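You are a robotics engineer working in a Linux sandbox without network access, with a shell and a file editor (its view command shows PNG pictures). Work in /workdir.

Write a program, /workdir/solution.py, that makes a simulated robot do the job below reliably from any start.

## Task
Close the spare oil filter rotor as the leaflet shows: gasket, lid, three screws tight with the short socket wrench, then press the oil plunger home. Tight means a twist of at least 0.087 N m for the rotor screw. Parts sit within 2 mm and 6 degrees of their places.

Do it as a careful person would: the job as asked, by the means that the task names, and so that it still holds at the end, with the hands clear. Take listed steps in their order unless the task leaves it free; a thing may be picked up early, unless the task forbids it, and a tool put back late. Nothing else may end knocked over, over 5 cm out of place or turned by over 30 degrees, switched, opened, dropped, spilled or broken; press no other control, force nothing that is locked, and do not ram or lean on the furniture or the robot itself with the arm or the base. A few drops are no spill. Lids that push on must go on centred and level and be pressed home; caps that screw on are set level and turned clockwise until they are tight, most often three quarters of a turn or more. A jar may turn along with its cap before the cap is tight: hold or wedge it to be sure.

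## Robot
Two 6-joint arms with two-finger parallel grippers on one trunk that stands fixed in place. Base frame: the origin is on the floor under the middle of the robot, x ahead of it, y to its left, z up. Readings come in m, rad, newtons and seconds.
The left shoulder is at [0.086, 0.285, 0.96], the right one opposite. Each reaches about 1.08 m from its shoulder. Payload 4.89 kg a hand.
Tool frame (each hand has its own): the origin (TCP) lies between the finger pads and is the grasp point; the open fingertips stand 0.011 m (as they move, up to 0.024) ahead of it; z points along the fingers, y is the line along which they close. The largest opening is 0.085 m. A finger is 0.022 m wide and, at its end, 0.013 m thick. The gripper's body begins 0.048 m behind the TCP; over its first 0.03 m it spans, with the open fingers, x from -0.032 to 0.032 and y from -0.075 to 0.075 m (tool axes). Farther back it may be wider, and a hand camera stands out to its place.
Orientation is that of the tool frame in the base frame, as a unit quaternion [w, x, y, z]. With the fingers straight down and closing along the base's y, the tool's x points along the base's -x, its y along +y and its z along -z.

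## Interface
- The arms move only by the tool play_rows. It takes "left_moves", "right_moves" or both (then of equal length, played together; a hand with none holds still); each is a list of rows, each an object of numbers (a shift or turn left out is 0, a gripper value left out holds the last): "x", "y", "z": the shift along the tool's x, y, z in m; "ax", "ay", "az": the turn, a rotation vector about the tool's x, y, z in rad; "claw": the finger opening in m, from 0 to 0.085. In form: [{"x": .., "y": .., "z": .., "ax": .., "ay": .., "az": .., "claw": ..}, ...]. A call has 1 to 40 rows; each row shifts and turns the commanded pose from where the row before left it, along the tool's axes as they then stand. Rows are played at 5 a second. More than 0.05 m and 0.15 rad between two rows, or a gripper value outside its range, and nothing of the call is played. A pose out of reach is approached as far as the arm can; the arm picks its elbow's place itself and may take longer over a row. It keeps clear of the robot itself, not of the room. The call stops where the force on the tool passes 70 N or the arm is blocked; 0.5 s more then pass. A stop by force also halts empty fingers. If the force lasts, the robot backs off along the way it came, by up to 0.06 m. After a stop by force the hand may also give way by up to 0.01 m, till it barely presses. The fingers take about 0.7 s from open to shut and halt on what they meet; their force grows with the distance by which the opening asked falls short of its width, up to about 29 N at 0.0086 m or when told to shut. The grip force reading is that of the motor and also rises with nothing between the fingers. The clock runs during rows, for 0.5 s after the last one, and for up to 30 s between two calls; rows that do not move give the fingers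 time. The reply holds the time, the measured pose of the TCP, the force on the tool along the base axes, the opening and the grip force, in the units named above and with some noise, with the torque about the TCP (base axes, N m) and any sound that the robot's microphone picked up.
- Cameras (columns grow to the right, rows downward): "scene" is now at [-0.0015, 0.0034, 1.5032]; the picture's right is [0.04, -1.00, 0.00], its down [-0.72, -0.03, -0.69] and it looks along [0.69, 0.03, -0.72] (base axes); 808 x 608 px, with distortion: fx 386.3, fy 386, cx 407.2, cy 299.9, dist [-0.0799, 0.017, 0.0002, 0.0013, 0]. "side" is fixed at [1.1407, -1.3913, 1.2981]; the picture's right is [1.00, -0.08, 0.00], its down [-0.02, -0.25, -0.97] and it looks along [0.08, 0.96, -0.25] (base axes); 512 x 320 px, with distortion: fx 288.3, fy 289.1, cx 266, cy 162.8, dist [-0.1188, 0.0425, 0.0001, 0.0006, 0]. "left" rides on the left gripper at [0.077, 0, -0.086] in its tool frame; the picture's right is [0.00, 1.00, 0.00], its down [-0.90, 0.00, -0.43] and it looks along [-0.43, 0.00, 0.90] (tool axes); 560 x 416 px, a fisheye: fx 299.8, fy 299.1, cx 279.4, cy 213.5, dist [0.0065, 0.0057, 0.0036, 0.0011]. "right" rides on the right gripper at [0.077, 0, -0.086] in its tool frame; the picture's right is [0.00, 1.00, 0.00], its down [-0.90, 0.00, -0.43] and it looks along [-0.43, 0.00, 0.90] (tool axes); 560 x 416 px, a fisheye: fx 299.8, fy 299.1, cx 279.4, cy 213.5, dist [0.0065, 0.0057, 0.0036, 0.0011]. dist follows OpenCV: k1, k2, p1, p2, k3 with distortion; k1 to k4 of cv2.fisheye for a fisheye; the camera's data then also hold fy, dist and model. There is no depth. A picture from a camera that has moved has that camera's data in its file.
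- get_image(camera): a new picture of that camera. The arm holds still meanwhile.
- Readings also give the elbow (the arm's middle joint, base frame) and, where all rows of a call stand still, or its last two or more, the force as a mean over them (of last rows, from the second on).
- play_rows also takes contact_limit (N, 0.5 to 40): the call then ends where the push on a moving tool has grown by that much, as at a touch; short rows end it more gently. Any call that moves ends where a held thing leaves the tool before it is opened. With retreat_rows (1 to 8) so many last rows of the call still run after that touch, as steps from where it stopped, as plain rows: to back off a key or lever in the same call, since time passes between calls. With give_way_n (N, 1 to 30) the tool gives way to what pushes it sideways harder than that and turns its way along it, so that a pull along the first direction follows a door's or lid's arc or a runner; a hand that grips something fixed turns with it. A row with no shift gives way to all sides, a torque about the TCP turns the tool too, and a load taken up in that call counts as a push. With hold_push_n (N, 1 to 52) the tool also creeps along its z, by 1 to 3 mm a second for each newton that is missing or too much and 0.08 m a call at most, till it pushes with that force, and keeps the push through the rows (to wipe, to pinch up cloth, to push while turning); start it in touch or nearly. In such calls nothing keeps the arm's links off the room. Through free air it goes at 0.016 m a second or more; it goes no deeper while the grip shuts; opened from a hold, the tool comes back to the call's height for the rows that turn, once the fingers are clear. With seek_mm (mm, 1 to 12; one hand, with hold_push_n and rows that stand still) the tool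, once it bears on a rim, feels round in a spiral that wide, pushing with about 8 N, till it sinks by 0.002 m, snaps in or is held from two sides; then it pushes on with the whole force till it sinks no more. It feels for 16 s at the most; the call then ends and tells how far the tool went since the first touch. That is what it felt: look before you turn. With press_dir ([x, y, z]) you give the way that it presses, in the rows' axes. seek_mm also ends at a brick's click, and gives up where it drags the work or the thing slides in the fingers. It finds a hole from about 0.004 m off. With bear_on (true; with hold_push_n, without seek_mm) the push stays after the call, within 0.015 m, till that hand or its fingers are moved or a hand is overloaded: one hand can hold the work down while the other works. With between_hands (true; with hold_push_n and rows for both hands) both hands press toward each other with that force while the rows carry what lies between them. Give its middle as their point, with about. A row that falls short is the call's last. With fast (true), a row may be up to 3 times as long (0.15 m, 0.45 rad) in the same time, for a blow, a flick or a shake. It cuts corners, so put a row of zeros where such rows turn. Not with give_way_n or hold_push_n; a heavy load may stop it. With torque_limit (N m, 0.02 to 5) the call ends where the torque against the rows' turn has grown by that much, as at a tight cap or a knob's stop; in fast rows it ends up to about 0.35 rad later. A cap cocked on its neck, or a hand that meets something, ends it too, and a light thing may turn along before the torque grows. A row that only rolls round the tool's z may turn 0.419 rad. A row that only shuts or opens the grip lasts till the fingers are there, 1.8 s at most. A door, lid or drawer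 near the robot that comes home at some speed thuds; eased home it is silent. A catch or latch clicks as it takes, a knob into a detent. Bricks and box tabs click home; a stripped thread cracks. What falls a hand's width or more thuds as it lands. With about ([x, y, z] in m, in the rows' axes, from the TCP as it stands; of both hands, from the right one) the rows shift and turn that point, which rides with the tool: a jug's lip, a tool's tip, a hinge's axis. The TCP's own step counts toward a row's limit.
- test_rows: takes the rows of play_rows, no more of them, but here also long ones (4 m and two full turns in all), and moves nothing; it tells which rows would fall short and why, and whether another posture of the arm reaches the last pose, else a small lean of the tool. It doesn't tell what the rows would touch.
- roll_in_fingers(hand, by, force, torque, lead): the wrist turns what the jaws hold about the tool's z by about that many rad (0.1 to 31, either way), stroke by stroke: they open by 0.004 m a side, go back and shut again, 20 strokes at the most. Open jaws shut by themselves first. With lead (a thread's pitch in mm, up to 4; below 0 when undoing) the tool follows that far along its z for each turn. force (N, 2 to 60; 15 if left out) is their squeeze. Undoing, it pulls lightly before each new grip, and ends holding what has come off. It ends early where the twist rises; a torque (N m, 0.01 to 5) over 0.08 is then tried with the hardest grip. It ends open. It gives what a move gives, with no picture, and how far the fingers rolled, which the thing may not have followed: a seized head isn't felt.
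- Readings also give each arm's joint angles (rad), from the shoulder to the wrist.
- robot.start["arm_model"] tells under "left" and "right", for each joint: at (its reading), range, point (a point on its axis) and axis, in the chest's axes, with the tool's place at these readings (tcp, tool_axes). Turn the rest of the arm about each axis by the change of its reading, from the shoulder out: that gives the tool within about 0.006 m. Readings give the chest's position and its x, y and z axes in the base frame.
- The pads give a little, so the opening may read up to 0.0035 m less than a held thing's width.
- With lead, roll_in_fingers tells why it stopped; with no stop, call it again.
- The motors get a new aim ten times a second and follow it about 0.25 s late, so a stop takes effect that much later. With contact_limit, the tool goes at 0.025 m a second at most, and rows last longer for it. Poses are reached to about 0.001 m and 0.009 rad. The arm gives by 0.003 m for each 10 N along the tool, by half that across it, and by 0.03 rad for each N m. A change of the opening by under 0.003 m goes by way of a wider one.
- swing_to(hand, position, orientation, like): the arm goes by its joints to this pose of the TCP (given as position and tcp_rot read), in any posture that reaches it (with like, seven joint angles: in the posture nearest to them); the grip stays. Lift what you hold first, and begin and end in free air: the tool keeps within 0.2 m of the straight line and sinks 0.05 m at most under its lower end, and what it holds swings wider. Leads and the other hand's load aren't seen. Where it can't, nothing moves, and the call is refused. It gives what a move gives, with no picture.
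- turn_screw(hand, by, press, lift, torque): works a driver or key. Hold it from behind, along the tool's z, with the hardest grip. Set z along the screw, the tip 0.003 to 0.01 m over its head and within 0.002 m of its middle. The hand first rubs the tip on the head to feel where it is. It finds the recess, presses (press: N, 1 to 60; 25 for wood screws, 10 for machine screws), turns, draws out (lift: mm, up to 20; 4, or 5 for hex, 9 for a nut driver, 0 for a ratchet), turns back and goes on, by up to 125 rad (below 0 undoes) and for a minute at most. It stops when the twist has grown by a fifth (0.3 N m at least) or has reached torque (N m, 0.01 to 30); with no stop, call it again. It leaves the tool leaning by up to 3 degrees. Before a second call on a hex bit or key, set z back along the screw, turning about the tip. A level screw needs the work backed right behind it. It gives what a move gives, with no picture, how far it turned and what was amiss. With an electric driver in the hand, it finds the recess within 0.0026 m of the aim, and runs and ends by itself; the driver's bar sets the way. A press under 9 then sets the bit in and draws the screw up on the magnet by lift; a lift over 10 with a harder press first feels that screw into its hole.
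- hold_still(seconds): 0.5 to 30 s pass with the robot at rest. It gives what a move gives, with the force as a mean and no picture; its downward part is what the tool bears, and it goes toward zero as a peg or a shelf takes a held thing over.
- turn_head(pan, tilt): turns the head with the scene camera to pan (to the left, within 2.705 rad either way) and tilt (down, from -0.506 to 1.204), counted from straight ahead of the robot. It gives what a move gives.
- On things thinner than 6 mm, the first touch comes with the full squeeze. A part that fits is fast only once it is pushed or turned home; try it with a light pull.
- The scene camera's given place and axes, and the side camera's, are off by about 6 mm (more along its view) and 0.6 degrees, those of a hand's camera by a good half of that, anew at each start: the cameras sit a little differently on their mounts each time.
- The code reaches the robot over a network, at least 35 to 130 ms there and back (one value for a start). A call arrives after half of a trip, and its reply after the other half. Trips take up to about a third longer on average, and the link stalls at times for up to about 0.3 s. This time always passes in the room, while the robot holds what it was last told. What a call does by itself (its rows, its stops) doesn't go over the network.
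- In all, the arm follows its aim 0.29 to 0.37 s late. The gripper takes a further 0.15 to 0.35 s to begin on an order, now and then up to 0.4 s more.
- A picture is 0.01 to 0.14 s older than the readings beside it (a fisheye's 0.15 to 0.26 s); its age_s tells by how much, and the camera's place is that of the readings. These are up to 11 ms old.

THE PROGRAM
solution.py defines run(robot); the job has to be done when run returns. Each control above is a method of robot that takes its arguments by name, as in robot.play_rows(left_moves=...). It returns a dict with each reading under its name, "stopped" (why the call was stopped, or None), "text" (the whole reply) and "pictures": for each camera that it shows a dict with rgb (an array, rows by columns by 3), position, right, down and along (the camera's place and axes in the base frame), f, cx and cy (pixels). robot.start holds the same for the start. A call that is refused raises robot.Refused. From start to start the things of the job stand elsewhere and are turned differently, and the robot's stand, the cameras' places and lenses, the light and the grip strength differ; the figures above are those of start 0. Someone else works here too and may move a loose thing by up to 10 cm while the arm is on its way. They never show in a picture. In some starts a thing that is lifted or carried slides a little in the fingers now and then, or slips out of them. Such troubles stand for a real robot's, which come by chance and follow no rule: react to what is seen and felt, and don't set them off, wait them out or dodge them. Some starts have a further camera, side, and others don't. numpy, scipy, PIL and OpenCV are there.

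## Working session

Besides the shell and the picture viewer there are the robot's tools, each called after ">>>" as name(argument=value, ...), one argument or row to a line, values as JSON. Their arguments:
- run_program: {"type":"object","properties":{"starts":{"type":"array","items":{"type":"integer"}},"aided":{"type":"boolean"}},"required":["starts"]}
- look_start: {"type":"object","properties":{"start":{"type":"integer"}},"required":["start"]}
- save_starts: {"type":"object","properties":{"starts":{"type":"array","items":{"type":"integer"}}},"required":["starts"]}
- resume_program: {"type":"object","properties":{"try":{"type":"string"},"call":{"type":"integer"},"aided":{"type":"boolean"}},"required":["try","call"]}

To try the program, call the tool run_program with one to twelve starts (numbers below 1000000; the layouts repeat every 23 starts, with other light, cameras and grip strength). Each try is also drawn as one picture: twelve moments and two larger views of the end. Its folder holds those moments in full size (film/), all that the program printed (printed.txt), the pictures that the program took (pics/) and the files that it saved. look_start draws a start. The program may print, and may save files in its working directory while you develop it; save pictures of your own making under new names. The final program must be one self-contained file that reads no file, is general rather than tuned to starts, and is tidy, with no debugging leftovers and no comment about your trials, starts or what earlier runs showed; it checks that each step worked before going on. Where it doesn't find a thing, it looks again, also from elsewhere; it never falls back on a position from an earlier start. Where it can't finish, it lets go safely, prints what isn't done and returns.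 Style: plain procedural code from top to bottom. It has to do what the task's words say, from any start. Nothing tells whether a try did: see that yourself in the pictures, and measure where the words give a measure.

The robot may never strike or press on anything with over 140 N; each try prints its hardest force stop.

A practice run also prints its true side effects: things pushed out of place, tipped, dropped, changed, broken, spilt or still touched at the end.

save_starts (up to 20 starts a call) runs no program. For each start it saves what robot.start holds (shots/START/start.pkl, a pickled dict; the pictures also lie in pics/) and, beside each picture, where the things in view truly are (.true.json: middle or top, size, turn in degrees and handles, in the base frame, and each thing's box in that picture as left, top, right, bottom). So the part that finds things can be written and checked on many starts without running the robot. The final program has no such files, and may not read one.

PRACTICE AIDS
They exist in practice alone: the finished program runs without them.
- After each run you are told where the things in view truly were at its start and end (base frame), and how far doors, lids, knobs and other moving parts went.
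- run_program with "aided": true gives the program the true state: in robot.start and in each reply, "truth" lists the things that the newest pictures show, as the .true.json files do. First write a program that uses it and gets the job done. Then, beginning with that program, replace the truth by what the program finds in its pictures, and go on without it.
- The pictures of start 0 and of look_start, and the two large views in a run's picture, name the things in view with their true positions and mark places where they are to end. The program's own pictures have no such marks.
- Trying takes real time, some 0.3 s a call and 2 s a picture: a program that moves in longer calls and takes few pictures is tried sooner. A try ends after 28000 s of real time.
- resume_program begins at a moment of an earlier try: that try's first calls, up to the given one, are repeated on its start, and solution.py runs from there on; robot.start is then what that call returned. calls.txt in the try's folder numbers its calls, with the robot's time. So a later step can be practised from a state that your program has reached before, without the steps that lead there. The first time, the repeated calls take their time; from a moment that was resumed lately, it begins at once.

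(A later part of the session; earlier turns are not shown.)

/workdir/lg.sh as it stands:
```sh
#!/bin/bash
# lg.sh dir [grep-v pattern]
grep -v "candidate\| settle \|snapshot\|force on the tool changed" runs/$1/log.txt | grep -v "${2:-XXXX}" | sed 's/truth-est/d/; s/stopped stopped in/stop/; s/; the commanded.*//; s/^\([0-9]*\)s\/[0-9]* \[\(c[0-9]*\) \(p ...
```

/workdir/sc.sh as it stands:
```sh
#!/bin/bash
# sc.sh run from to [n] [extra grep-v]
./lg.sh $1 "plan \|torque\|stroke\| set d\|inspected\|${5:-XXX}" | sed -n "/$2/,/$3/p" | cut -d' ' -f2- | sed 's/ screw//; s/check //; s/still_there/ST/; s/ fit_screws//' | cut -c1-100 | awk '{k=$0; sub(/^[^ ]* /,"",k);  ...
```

View /workdir/v/o1.png

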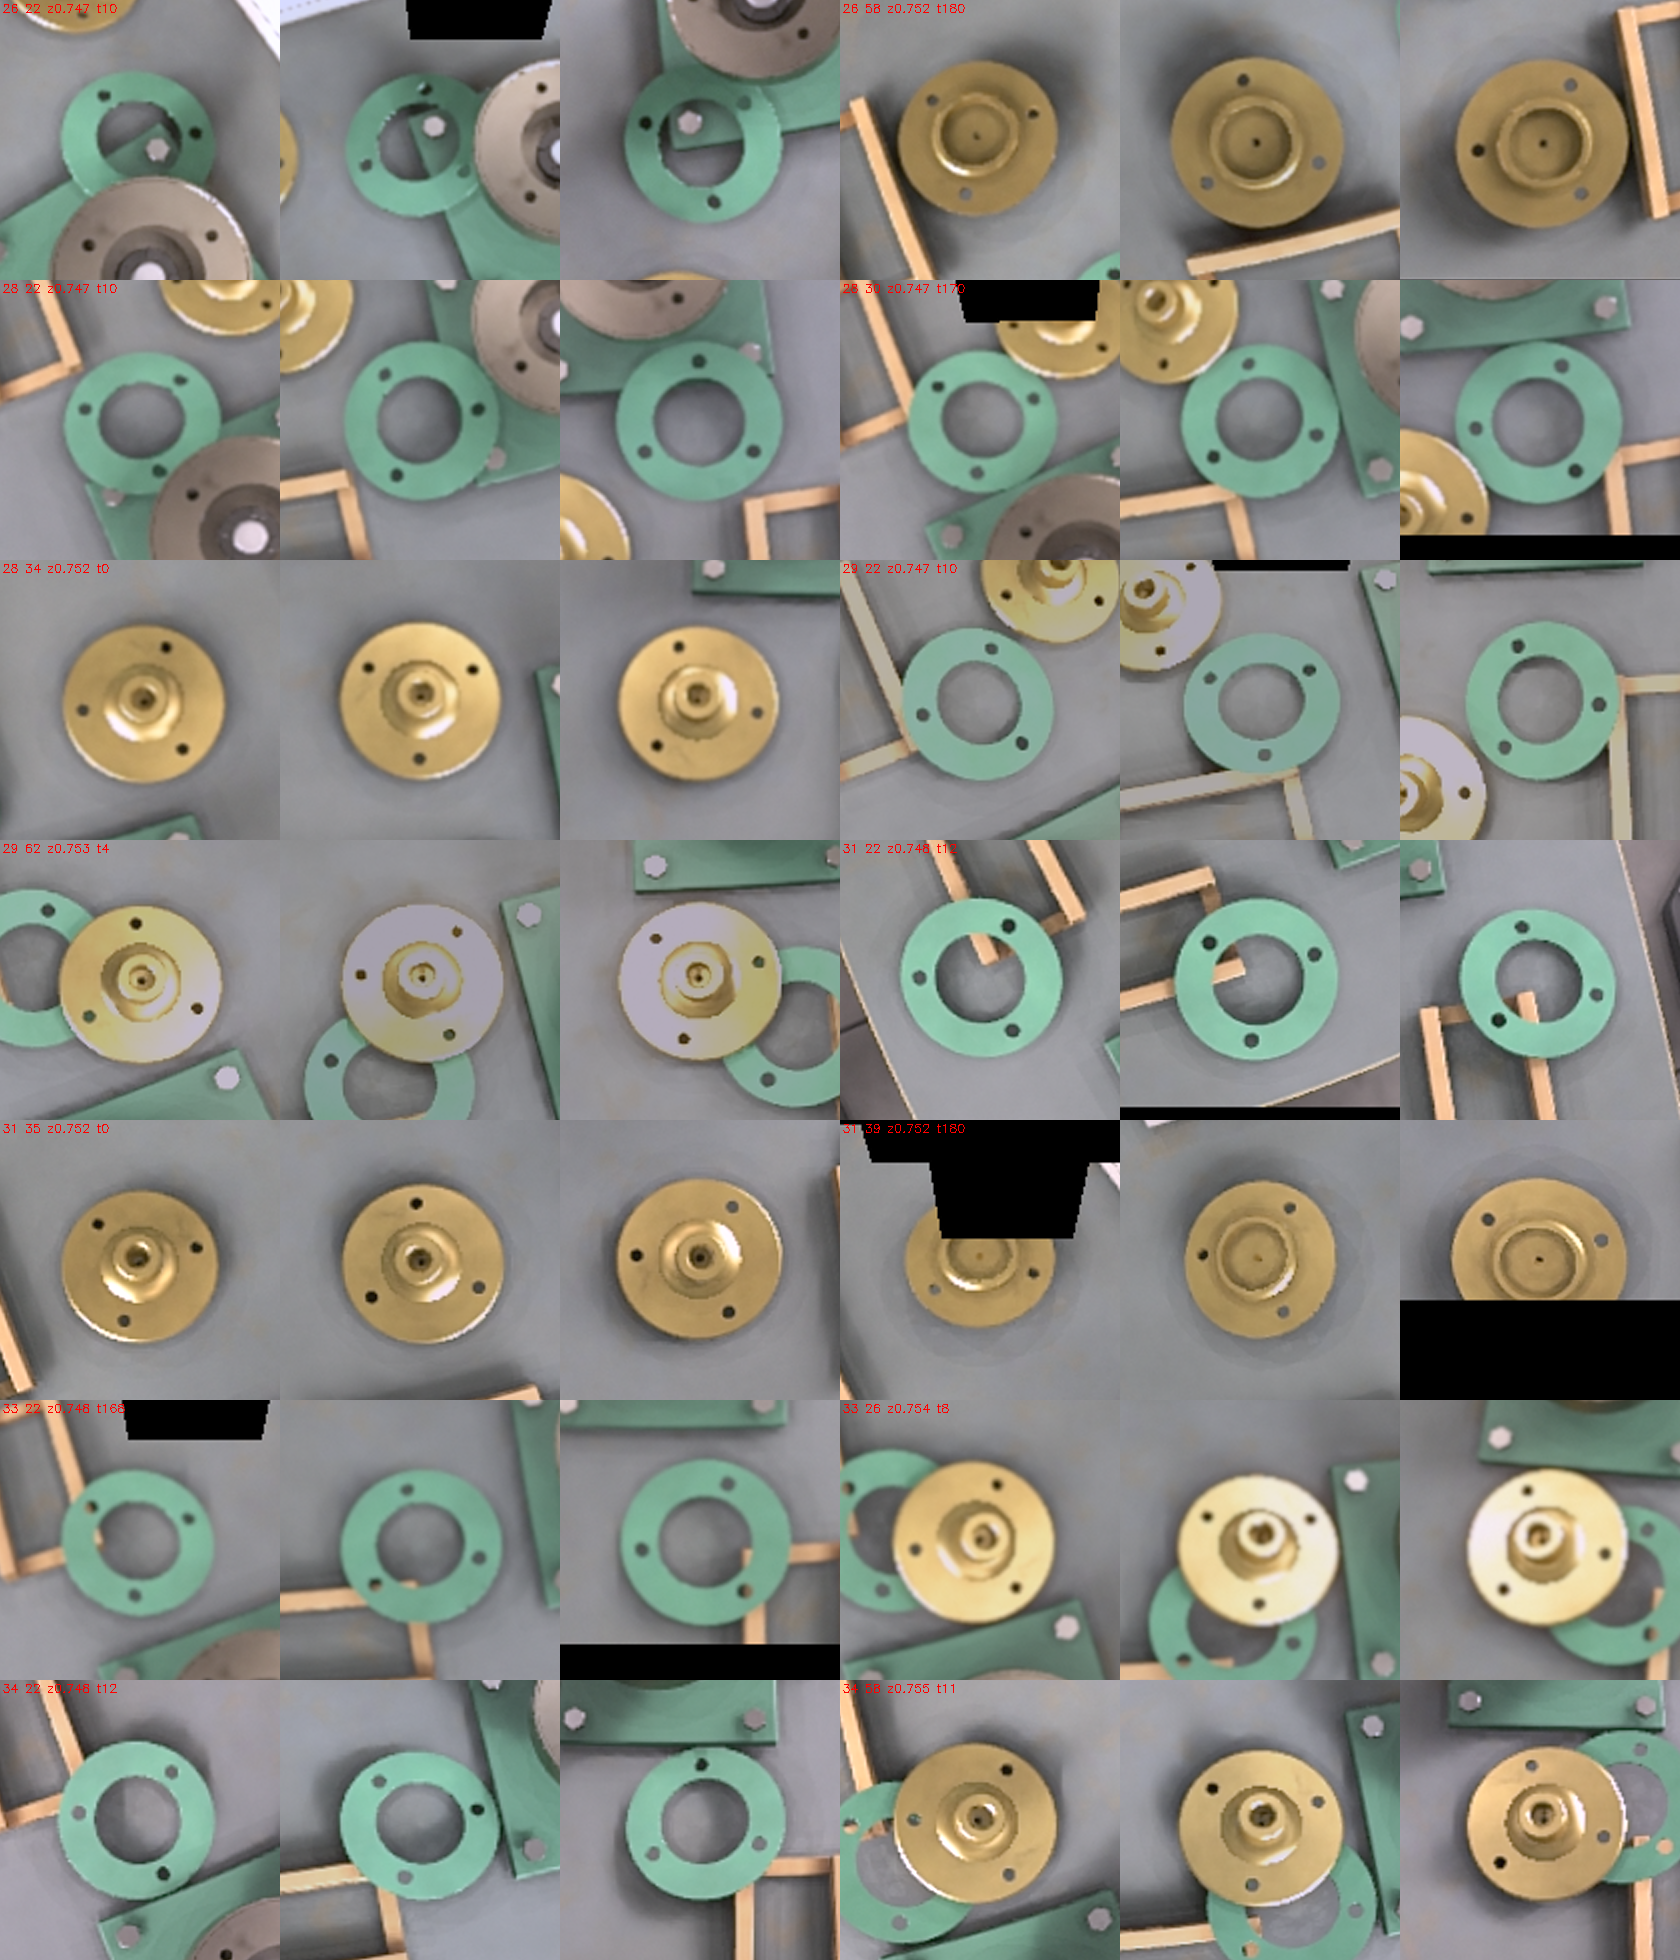

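View /workdir/v/o2.png

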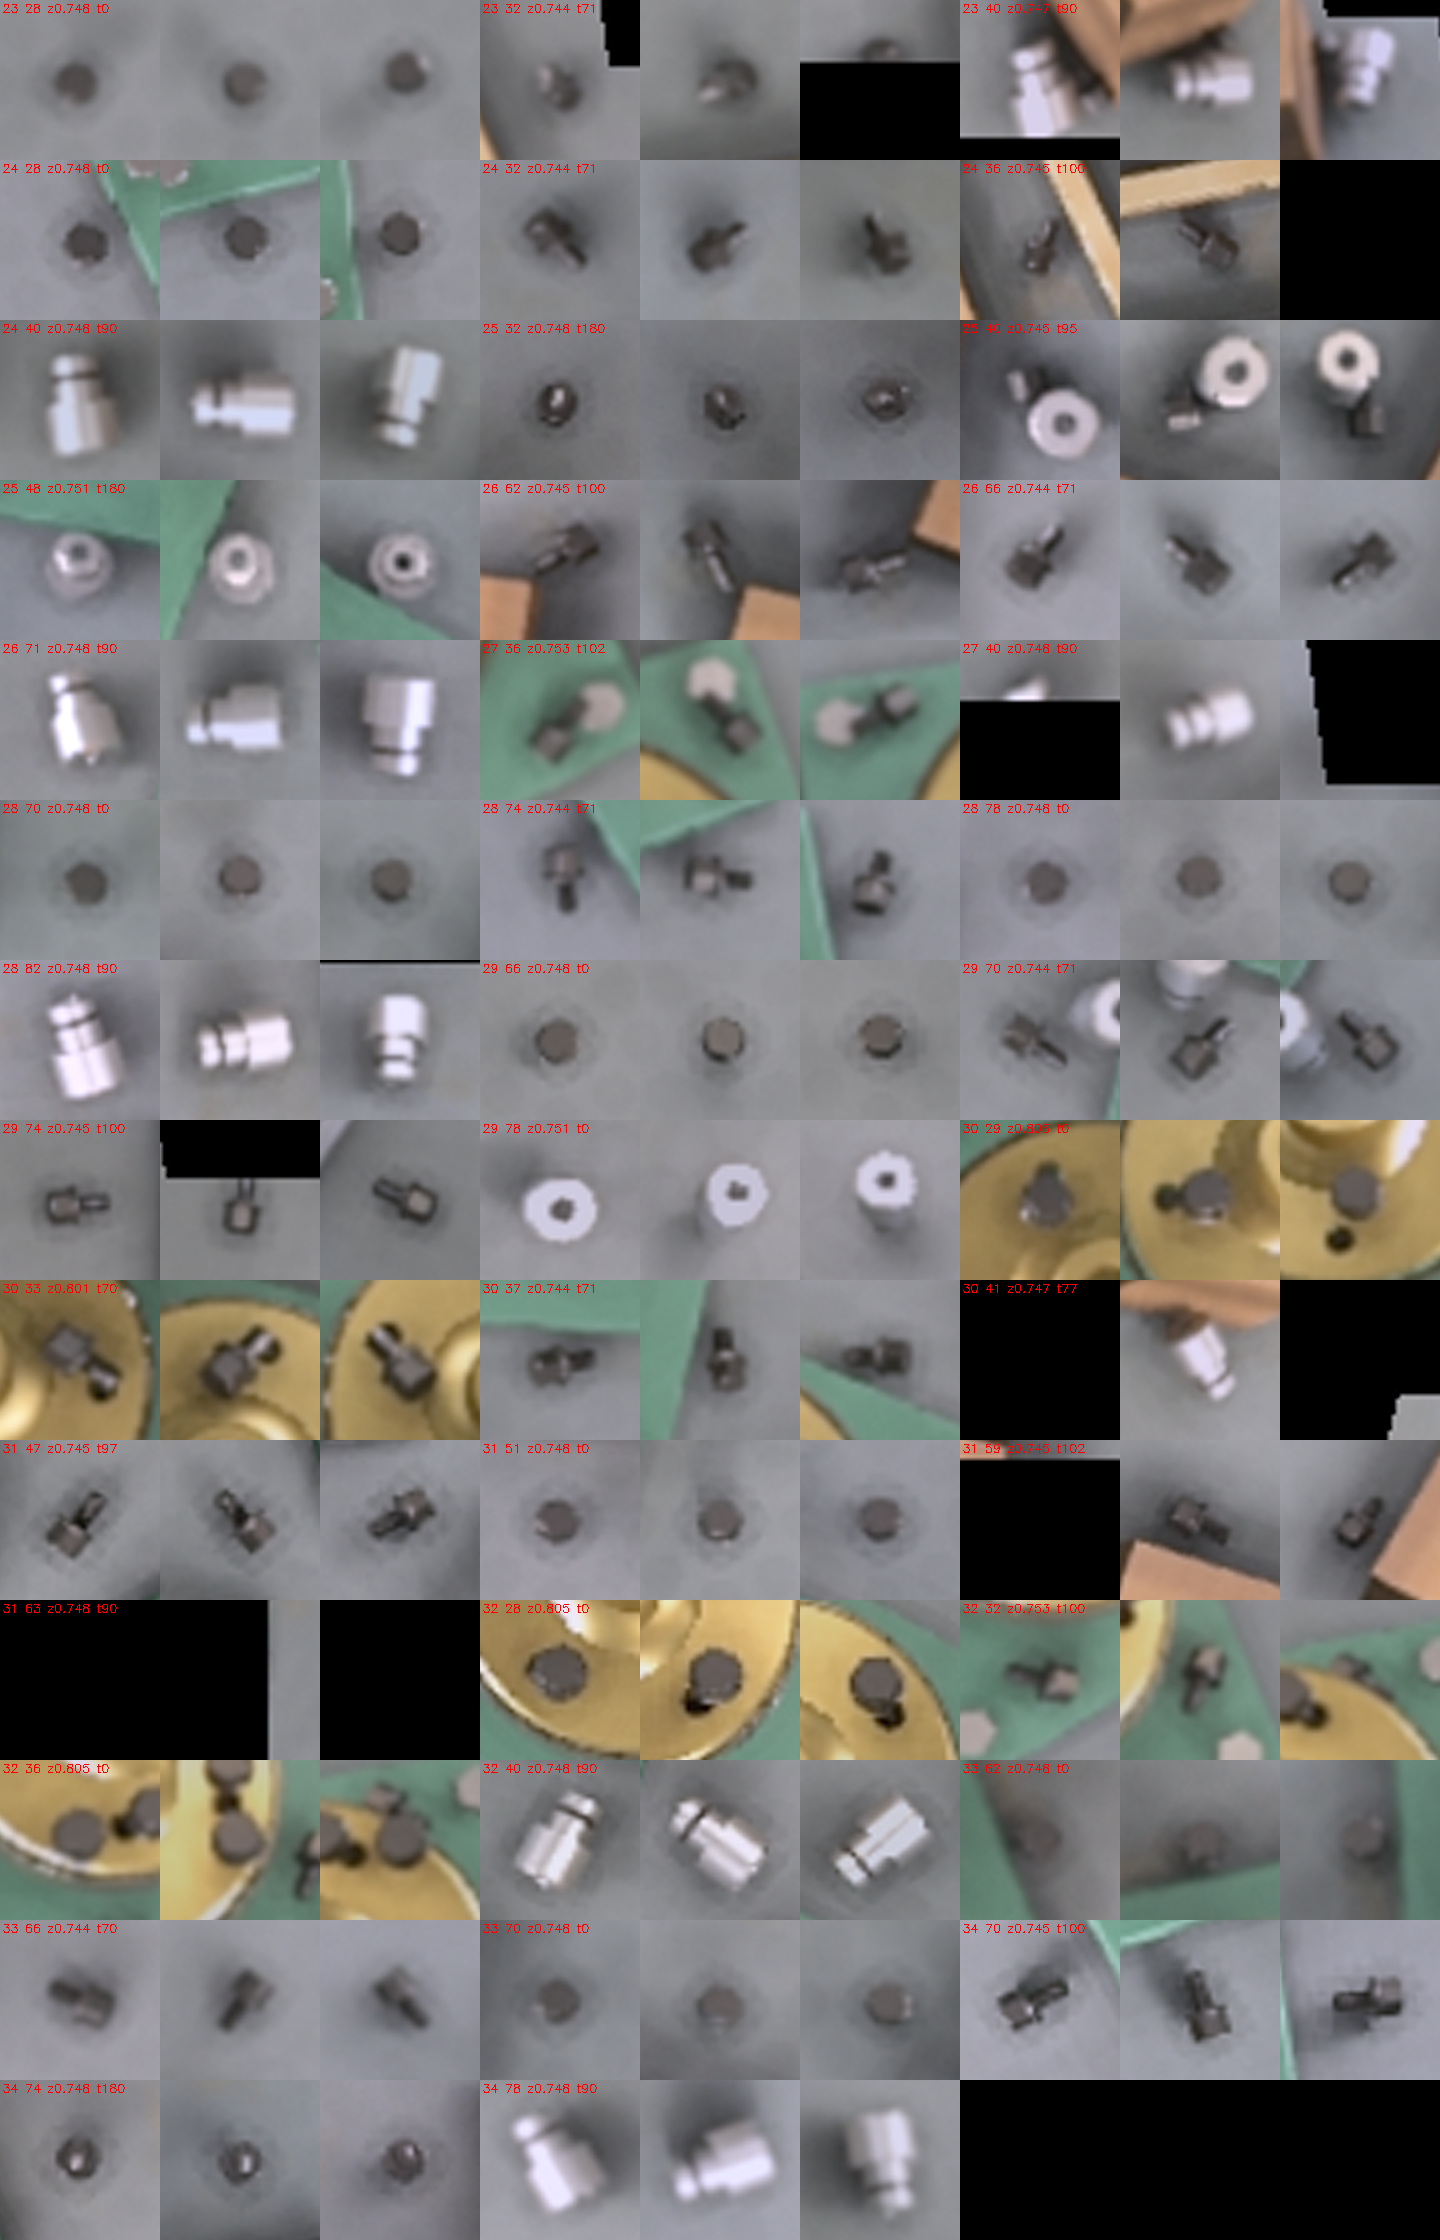

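```bash
cd /workdir; for r in 026_start11 028_start49 028_start68 028_start56 028_start46 028_start59 028_start64 026_start6; do echo "== $r"; ./lg.sh $r | grep -B2 -A6 "SNAG.*left the" | grep -v "plan\|still_there" | grep "shut\|SNAG\|found d\|before d" | cut -c1-125; done; for r in runs/028_*; do echo $r $(grep " stroke " $r/log.txt | awk '{printf "%s ", $5}' | cut -c1-110); done
```

```text
== 026_start11
98 c59p22 SNAG fit_gasket stopped in row 12 (left hand): the held thing left the tool
118 c74p25 check gasket found d [-0.16,-1.19,7.25] tilt 11 yaw -45.0 43.9 [0.715,0.139,0.748]
122 c77p26 check gasket before d [-0.3,-0.41,7.25] tilt 11 yaw -45.0 43.3 [0.715,0.139,0.748]
130 c82p26 shut gasket 73.6 [-0.62,-0.38,-0.2]
132 c83p26 SNAG fit_gasket stopped in row 5 (left hand): the held thing left the tool
155 c98p29 check gasket found d [-0.29,-0.26,5.25] tilt 8 yaw -56.0 33.7 [0.723,0.148,0.746]
160 c101p30 check gasket before d [-0.44,0.48,5.25] tilt 8 yaw -56.0 33.7 [0.723,0.148,0.746]
204 c131p33 SNAG fit_lid stopped in row 8 (left hand): the held thing left the tool
224 c146p36 check lid found d [-0.07,0.35,1.25] tilt 3 yaw -77.0 13.3 [0.756,0.159,0.753]
228 c149p37 check lid before d [-0.21,0.55,1.25] tilt 3 yaw -77.0 13.3 [0.756,0.159,0.753]
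235 c153p37 shut lid 20.6 [-0.76,0.43,-0.71]
237 c154p37 SNAG fit_lid stopped in row 5 (left hand): the held thing left the tool
259 c169p40 check lid found d [0.25,0.45,1.25] tilt 4 yaw -62.0 28.0 [0.751,0.146,0.753]
263 c172p41 check lid before d [-0.02,0.36,1.25] tilt 4 yaw -62.0 28.0 [0.751,0.146,0.753]
270 c176p41 shut lid 20.5 [0.09,0.68,-1.01]
== 028_start49
120 c77p25 shut lid 20.6 [-0.58,-0.14,-0.01]
122 c78p25 SNAG fit_lid stopped in row 5 (left hand): the held thing left the tool
141 c93p28 check lid found d [-0.18,-1.65,0.25] tilt 0 yaw -86.0 4.6 [0.803,0.103,0.752]
147 c96p29 check lid before d [0.05,-1.31,0.25] tilt 0 yaw -86.0 4.9 [0.803,0.103,0.752]
155 c101p29 shut lid 20.6 [0.55,0.04,-0.31]
157 c102p29 SNAG fit_lid stopped in row 5 (left hand): the held thing left the tool
176 c117p32 check lid found d [-1.0,-1.48,0.25] tilt 0 yaw -86.0 4.2 [0.804,0.103,0.752]
182 c120p33 check lid before d [-0.79,-1.18,0.25] tilt 0 yaw -86.0 4.2 [0.804,0.103,0.752]
191 c126p33 shut lid 20.7 [0.09,-0.08,0.29]
== 028_start68
135 c82p25 SNAG fit_lid stopped in row 7 (left hand): the held thing left the tool
157 c97p28 check lid found d [-0.42,0.87,0.25] tilt 0 yaw 155.0 5.3 [0.78,0.012,0.752]
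164 c100p29 check lid before d [-0.43,0.51,0.25] tilt 0 yaw 155.0 5.3 [0.78,0.012,0.752]
172 c104p29 shut lid 21.0 [0.0,-0.03,-0.21]
304 c181p40 shut screw 9.1 [0.47,0.19,0.03]
309 c183p40 SNAG fit_screws stopped in row 11 (right hand): the held thing left the tool
362 c221p54 check screw found d [-0.26,-0.76,-1.83] tilt 71 yaw -100.0 180.0 [0.858,-0.118,0.744]
362 c221p54 SNAG fit_screws the screw is out of reach
388 c235p57 SNAG fit_screws the screw is out of reach
== 028_start56
93 c56p22 shut gasket 74.3 [0.53,0.43,-0.5]
98 c58p22 SNAG fit_gasket stopped in row 15 (left hand): the held thing left the tool
118 c73p25 check gasket found d [-0.29,0.66,-1.75] tilt 3 yaw -109.0 -19.4 [0.709,0.202,0.751]
123 c76p26 check gasket before d [-0.22,0.27,-1.75] tilt 3 yaw -109.0 -19.1 [0.709,0.202,0.751]
== 028_start46
232 c144p32 SNAG fit_screws stopped in row 2 (right hand): the held thing left the tool
258 c162p36 check wrench before d [0.43,-0.41,0.0] tilt 0 yaw 0.0 89.4 [0.8,-0.13,0.807]
== 028_start59
216 c138p32 SNAG fit_screws stopped in row 2 (left hand): the held thing left the tool
240 c156p36 check wrench before d [-0.58,0.69,0.0] tilt 0 yaw 0.0 91.1 [0.85,-0.13,0.807]
== 028_start64
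259 c157p36 SNAG fit_screws stopped in row 2 (right hand): the held thing left the tool
287 c175p40 check wrench before d [0.71,-0.44,0.0] tilt 0 yaw 0.0 91.1 [0.85,-0.18,0.807]
== 026_start6
224 c142p34 SNAG fit_screws stopped in row 2 (right hand): the held thing left the tool
249 c160p38 check screw before d [-0.56,-0.02,0.15] tilt 0 yaw -13.0 0.0 [0.783,-0.076,0.748]
runs/028_start46 -1.0 -1.8 -2.2 -3.0 -3.7 -4.8 -4.2 -1.3 -1.9 -2.7 -3.3 -3.8 -4.6 -4.5 -1.9 -2.0 -2.7 -3.4 -3.8 -4.1 -3.5
runs/028_start47
runs/028_start49 -1.8 -2.3 -2.9 -3.4 -4.1 -4.2 -4.9 -4.4 -1.7 -2.3 -3.2 -3.5 -4.3 -3.7 -4.3 -4.4 -2.0 -2.6 -3.2 -3.6 -4.4 -5.0
runs/028_start53 -1.4 -2.1 -2.9 -3.5 -4.0 -4.2 -5.3 -1.6 -2.3 -3.3 -3.8 -4.4 -4.2 -4.0 -1.6 -2.5 -3.5 -3.7 -4.3 -4.9 -4.7 -4.6
runs/028_start55 -0.3 -5.0 -1.5 -2.8 -3.4 -3.4 -4.2 -0.2 -1.1 -1.9 -2.3 -3.0 -3.5 -4.2 -0.5 -1.2 -1.8 -2.4 -3.2 -4.1 -4.4
runs/028_start56
runs/028_start58
runs/028_start59 -1.3 -2.0 -2.4 -3.2 -3.7 -3.8 -5.0 -1.6 -2.1 -2.7 -3.4 -4.1 -4.4 -5.3 -1.4 -2.1 -2.9 -3.5 -4.0 -4.8 -4.4
runs/028_start61
runs/028_start62
runs/028_start64 -2.2 -2.7 -3.7 -4.2 -4.3 -4.1 -4.2 -5.3 -4.4 -2.6 -3.2 -3.8 -4.0 -4.2 -4.5 -4.0 -2.7 -3.3 -4.0 -3.6 -4.3 -4.6
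runs/028_start68
```

```bash
cd /workdir; for r in 028_start46 028_start59 028_start64; do echo "== $r"; ./lg.sh $r | grep -B9 -A5 "SNAG.*left the" | grep -v "plan\|still_there\|stop " | cut -c1-125; done; echo; ./sc.sh 028_start47 "done fit_lid" QUIT 60 "ST " | tail -42
```

```text
== 028_start46
203 c128p31 in hole? [0.03,0.14] 0.68 0.7
203 c128p31 check screw set d [0.09,-1.15,0.15] tilt 0 yaw 9.0 0.0 [0.721,0.094,0.8]
203 c128p31 screw done
210 c132p32 check screw before d [0.38,-0.38,0.15] tilt 0 yaw 34.0 0.0 [0.764,-0.12,0.748]
218 c138p32 shut screw 9.1 [-0.25,1.02,-0.34]
231 c143p32 touch screw [0.0,0.0] [0.97,-1.03,4.08]
232 c144p32 SNAG fit_screws stopped in row 2 (right hand): the held thing left the tool
253 c159p35 in hole? [0.17,-0.13] 0.6 0.47
253 c159p35 check screw set d [0.18,-0.66,0.15] tilt 0 yaw 107.0 0.0 [0.721,0.046,0.8]
253 c159p35 done fit_screws
== 028_start59
191 c123p31 in hole? [-0.09,-0.08] 0.63 0.64
191 c123p31 check screw set d [-0.52,0.06,0.15] tilt 0 yaw 90.0 0.0 [0.771,0.094,0.8]
191 c123p31 screw done
197 c127p32 check screw before d [-0.4,-0.0,0.15] tilt 0 yaw 6.0 0.0 [0.898,0.106,0.748]
204 c132p32 shut screw 9.3 [0.09,-0.44,-0.7]
215 c137p32 touch screw [0.0,0.0] [0.41,-1.26,3.9]
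216 c138p32 SNAG fit_screws stopped in row 2 (left hand): the held thing left the tool
235 c153p35 in hole? [0.22,0.03] 0.64 0.5
235 c153p35 check screw set d [-0.5,0.56,0.15] tilt 0 yaw 30.0 0.0 [0.771,0.046,0.8]
235 c153p35 done fit_screws
== 028_start64
224 c137p35 check screw set d [0.77,0.07,0.15] tilt 0 yaw -148.0 0.0 [0.771,-0.004,0.8]
224 c137p35 screw done
232 c141p36 check screw before d [0.39,-0.38,0.15] tilt 0 yaw -36.0 0.0 [0.69,-0.171,0.748]
238 c145p36 shut screw 9.3 [0.32,0.32,-0.07]
252 c152p36 touch screw [0.0,0.0] [-0.33,-0.13,4.73]
258 c156p36 touch screw [0.5,0.5] [-0.34,2.62,3.64]
259 c157p36 SNAG fit_screws stopped in row 2 (right hand): the held thing left the tool
283 c172p39 in hole? [0.25,-0.03] 0.49 0.4
283 c172p39 check screw set d [0.79,-0.43,0.15] tilt 0 yaw -140.0 0.0 [0.771,0.044,0.8]
283 c172p39 done fit_screws

c111p32 ST [0.24,-0.21] 0.59
c111p32 before d [-0.22,-1.1,0.15] tilt 0 yaw -30.0 0.0 [0.674,0.155,0.748]
c118p32 shut 9.1 [-0.48,0.7,0.4]
c125p32 touch [0.0,0.0] [-0.22,-1.25,1.5]
c128p33 in hole? [0.43,-0.1] 0.63 0.79
c128p33 set d [-0.18,-1.25,0.15] tilt 0 yaw -75.0 0.0 [0.813,0.07,0.8]
c128p33 done
c132p34 ST [0.22,-0.27] 0.6
c132p34 before d [-0.02,-1.69,0.15] tilt 0 yaw -81.0 0.0 [0.722,-0.229,0.748]
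c136p34 shut 7.8 [-0.08,0.01,0.1]
c142p34 touch [0.0,0.0] [-0.79,-0.51,1.6]
c145p35 in hole? [0.34,-0.4] 0.61 0.73
c145p35 set d [-0.19,-1.52,0.15] tilt 0 yaw -105.0 0.0 [0.771,0.094,0.8]
c145p35 done
c149p36 ST [0.42,0.17] 0.49
c149p36 before d [0.04,-1.21,0.15] tilt 0 yaw 143.0 0.0 [0.674,0.038,0.748]
c155p36 shut 9.1 [0.07,0.8,-0.1]
c162p36 touch [0.0,0.0] [-0.69,-1.14,2.1]
c165p37 in hole? [-1.95,-1.17] 0.3 0.33
c165p37 SNAG a does not stand in its hole
c179p40 in hole? [-3.02,-0.74] 0.31 0.71
c188p43 search [0.7066,-0.0254,0.7503] [0.87,0.36,0.34] 0.4081
c188p43 found d [55.2,66.78,46.17] tilt 28 yaw -160.0 22.5 [0.769,0.045,0.8]
c188p43 SNAG the is out of reach
c202p46 in hole? [-2.71,-0.73] 0.27 0.68
c202p46 SNAG the is out of reach
c216p49 in hole? [-2.85,-0.89] 0.31 0.67
c216p49 SNAG the is out of reach
c230p52 in hole? [-2.94,-0.77] 0.31 0.63
c230p52 SNAG the is out of reach
c244p55 in hole? [-2.98,-0.26] 0.28 0.69
c244p55 SNAG the is out of reach
c258p58 in hole? [-3.09,-0.84] 0.28 0.72
c258p58 SNAG the is out of reach
c272p61 in hole? [-2.96,-0.79] 0.31 0.67
c272p61 SNAG the is out of reach
c286p64 in hole? [-2.86,-0.5] 0.27 0.7
c286p64 SNAG the is out of reach
c300p67 in hole? [-2.8,-0.82] 0.26 0.69
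c300p67 SNAG the is out of reach
c303p67 done clear_away
c303p67 end
```

```bash
cd /workdir; for r in 26 29 34 31; do echo "== $r"; ./lg.sh 029_start$r | sed -n '/DROP gasket/,/DROP lid/p' | grep -v "stop " | cut -c1-115 | awk '{k=$3 $4; if (c[k]++<3) print}' | head -14; done; grep -h SNAG runs/029_*/log.txt | cut -d' ' -f4- | sort | uniq -c
```

```text
== 26
120 c69p25 DROP gasket 22 from [-24.0,57.0] to ('[41.0,52.0]', 0.747, 10)
120 c69p25 plan gasket right room 7.6 tool [-0.66,-0.75,0.0] [0.0,0.0,-1.0]
127 c72p26 still_there gasket [1.17,1.97] 0.16
127 c72p26 check gasket before d [-1.13,-0.56,6.25] tilt 10 yaw 122.0 -26.4 [0.776,0.023,0.747]
142 c82p29 search gasket [0.7758,0.0237,0.74] [0.0,0.0,1.0] 0.4333
142 c82p29 check gasket found d [0.18,-0.67,6.25] tilt 10 yaw 122.0 -27.7 [0.776,0.023,0.747]
142 c82p29 plan gasket right room 5.6 tool [-0.68,-0.74,0.0] [0.0,0.0,-1.0]
150 c85p30 still_there gasket [2.29,2.39] 0.17
150 c85p30 check gasket before d [0.18,-0.67,6.25] tilt 10 yaw 122.0 -27.7 [0.776,0.023,0.747]
165 c95p33 search gasket [0.7758,0.0237,0.74] [0.0,0.0,1.0] 0.4448
165 c95p33 plan gasket right room 5.7 tool [-0.68,-0.74,0.0] [0.0,0.0,-1.0]
172 c98p34 still_there gasket [2.12,2.38] 0.16
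190 c108p37 search gasket [0.7757,0.0238,0.74] [0.0,0.0,1.0] 0.4454
306 c173p57 SNAG gasket the gasket could not be picked up
== 29
118 c70p25 DROP gasket 22 from [-45.0,119.0] to ('[-3.0,120.0]', 0.747, 10)
118 c70p25 plan gasket left room 1.8 tool [-0.93,-0.37,0.0] [0.0,0.0,-1.0]
125 c73p26 still_there gasket [2.56,1.93] 0.25
125 c73p26 check gasket before d [-0.72,0.42,6.25] tilt 10 yaw -39.0 51.9 [0.732,0.139,0.747]
139 c83p29 search gasket [0.7316,0.1384,0.74] [0.0,0.0,1.0] 0.5221
139 c83p29 check gasket found d [0.4,0.6,6.25] tilt 10 yaw -39.0 51.4 [0.732,0.139,0.747]
139 c83p29 plan gasket left room 1.2 tool [-0.99,0.15,0.0] [0.0,0.0,-1.0]
146 c86p30 still_there gasket [4.43,-0.95] 0.25
146 c86p30 check gasket before d [0.4,0.6,6.25] tilt 10 yaw -39.0 51.4 [0.732,0.139,0.747]
160 c96p33 search gasket [0.7318,0.1384,0.74] [0.0,0.0,1.0] 0.5018
160 c96p33 plan gasket left room 1.3 tool [-0.99,0.14,0.0] [0.0,0.0,-1.0]
167 c99p34 still_there gasket [3.97,-0.63] 0.28
182 c109p37 search gasket [0.7317,0.1385,0.74] [0.0,0.0,1.0] 0.5051
289 c174p57 SNAG gasket the gasket could not be picked up
== 34
115 c68p25 DROP gasket 22 from [-36.0,94.0] to ('[-19.0,92.0]', 0.748, 12)
115 c68p25 plan gasket left room 13.2 tool [-0.33,0.94,0.0] [0.0,0.0,-1.0]
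120 c71p26 still_there gasket [0.77,0.06] 0.19
120 c71p26 check gasket before d [1.26,-0.13,-4.75] tilt 12 yaw -56.0 34.8 [0.715,0.162,0.748]
127 c75p26 shut gasket 68.9 [-0.11,-0.08,-0.1]
144 c86p29 search gasket [0.7152,0.1625,0.752] [0.0,0.0,1.0] 0.5043
144 c86p29 check gasket found d [0.76,0.48,-4.75] tilt 12 yaw -55.0 35.4 [0.716,0.163,0.748]
144 c86p29 plan gasket left room 12.1 tool [-0.35,0.94,0.0] [0.0,0.0,-1.0]
149 c89p30 still_there gasket [0.31,0.04] 0.2
149 c89p30 check gasket before d [0.65,0.45,-4.75] tilt 12 yaw -55.0 36.3 [0.716,0.163,0.748]
159 c96p30 shut gasket 69.0 [0.54,1.23,0.1]
176 c107p33 search gasket [0.7176,0.1636,0.752] [0.0,0.0,1.0] 0.5055
176 c107p33 plan gasket left room 0.6 tool [-0.92,0.4,0.0] [0.0,0.0,-1.0]
182 c110p34 still_there gasket [0.54,-0.38] 0.24
== 31
118 c71p25 DROP gasket 22 from [-36.0,99.0] to ('[-91.0,105.0]', 0.748, 12)
118 c71p25 plan gasket right room 10.9 tool [-0.64,-0.77,0.0] [0.0,0.0,-1.0]
125 c74p26 still_there gasket [-1.2,-1.35] 0.39
125 c74p26 check gasket before d [0.19,-0.27,-4.75] tilt 12 yaw -55.0 35.2 [0.644,0.075,0.748]
135 c81p26 shut gasket 69.6 [-0.03,0.95,-1.0]
151 c92p29 search gasket [0.6452,0.0748,0.752] [0.0,0.0,1.0] 0.5202
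151 c92p29 check gasket found d [0.84,0.2,-4.75] tilt 12 yaw -54.0 34.5 [0.646,0.075,0.748]
151 c92p29 plan gasket left room 6.8 tool [-0.94,-0.33,0.0] [0.0,0.0,-1.0]
159 c95p30 still_there gasket [-1.47,-1.25] 0.35
159 c95p30 check gasket before d [1.15,0.49,-4.75] tilt 12 yaw -54.0 34.8 [0.646,0.075,0.748]
167 c100p30 shut gasket 69.2 [-0.32,-0.13,0.2]
182 c111p33 search gasket [0.6459,0.073,0.752] [0.0,0.0,1.0] 0.5362
182 c111p33 plan gasket right room 12.7 tool [-0.42,-0.91,0.0] [0.0,0.0,-1.0]
189 c114p34 still_there gasket [-0.63,-2.11] 0.41
      1 SNAG gasket stopped in row 3 (right hand): the held thing left the tool; the commanded pose 
      3 SNAG gasket the gasket could not be picked up
      2 SNAG lid the lid could not be picked up
      1 SNAG plunger lost plunger
      1 SNAG screw stopped in row 3 (left hand): the held thing left the tool; the commanded pose i
      1 SNAG screw stopped in row 5 (right hand): the held thing left the tool; the commanded pose 
      2 SNAG screw the screw is out of reach
```

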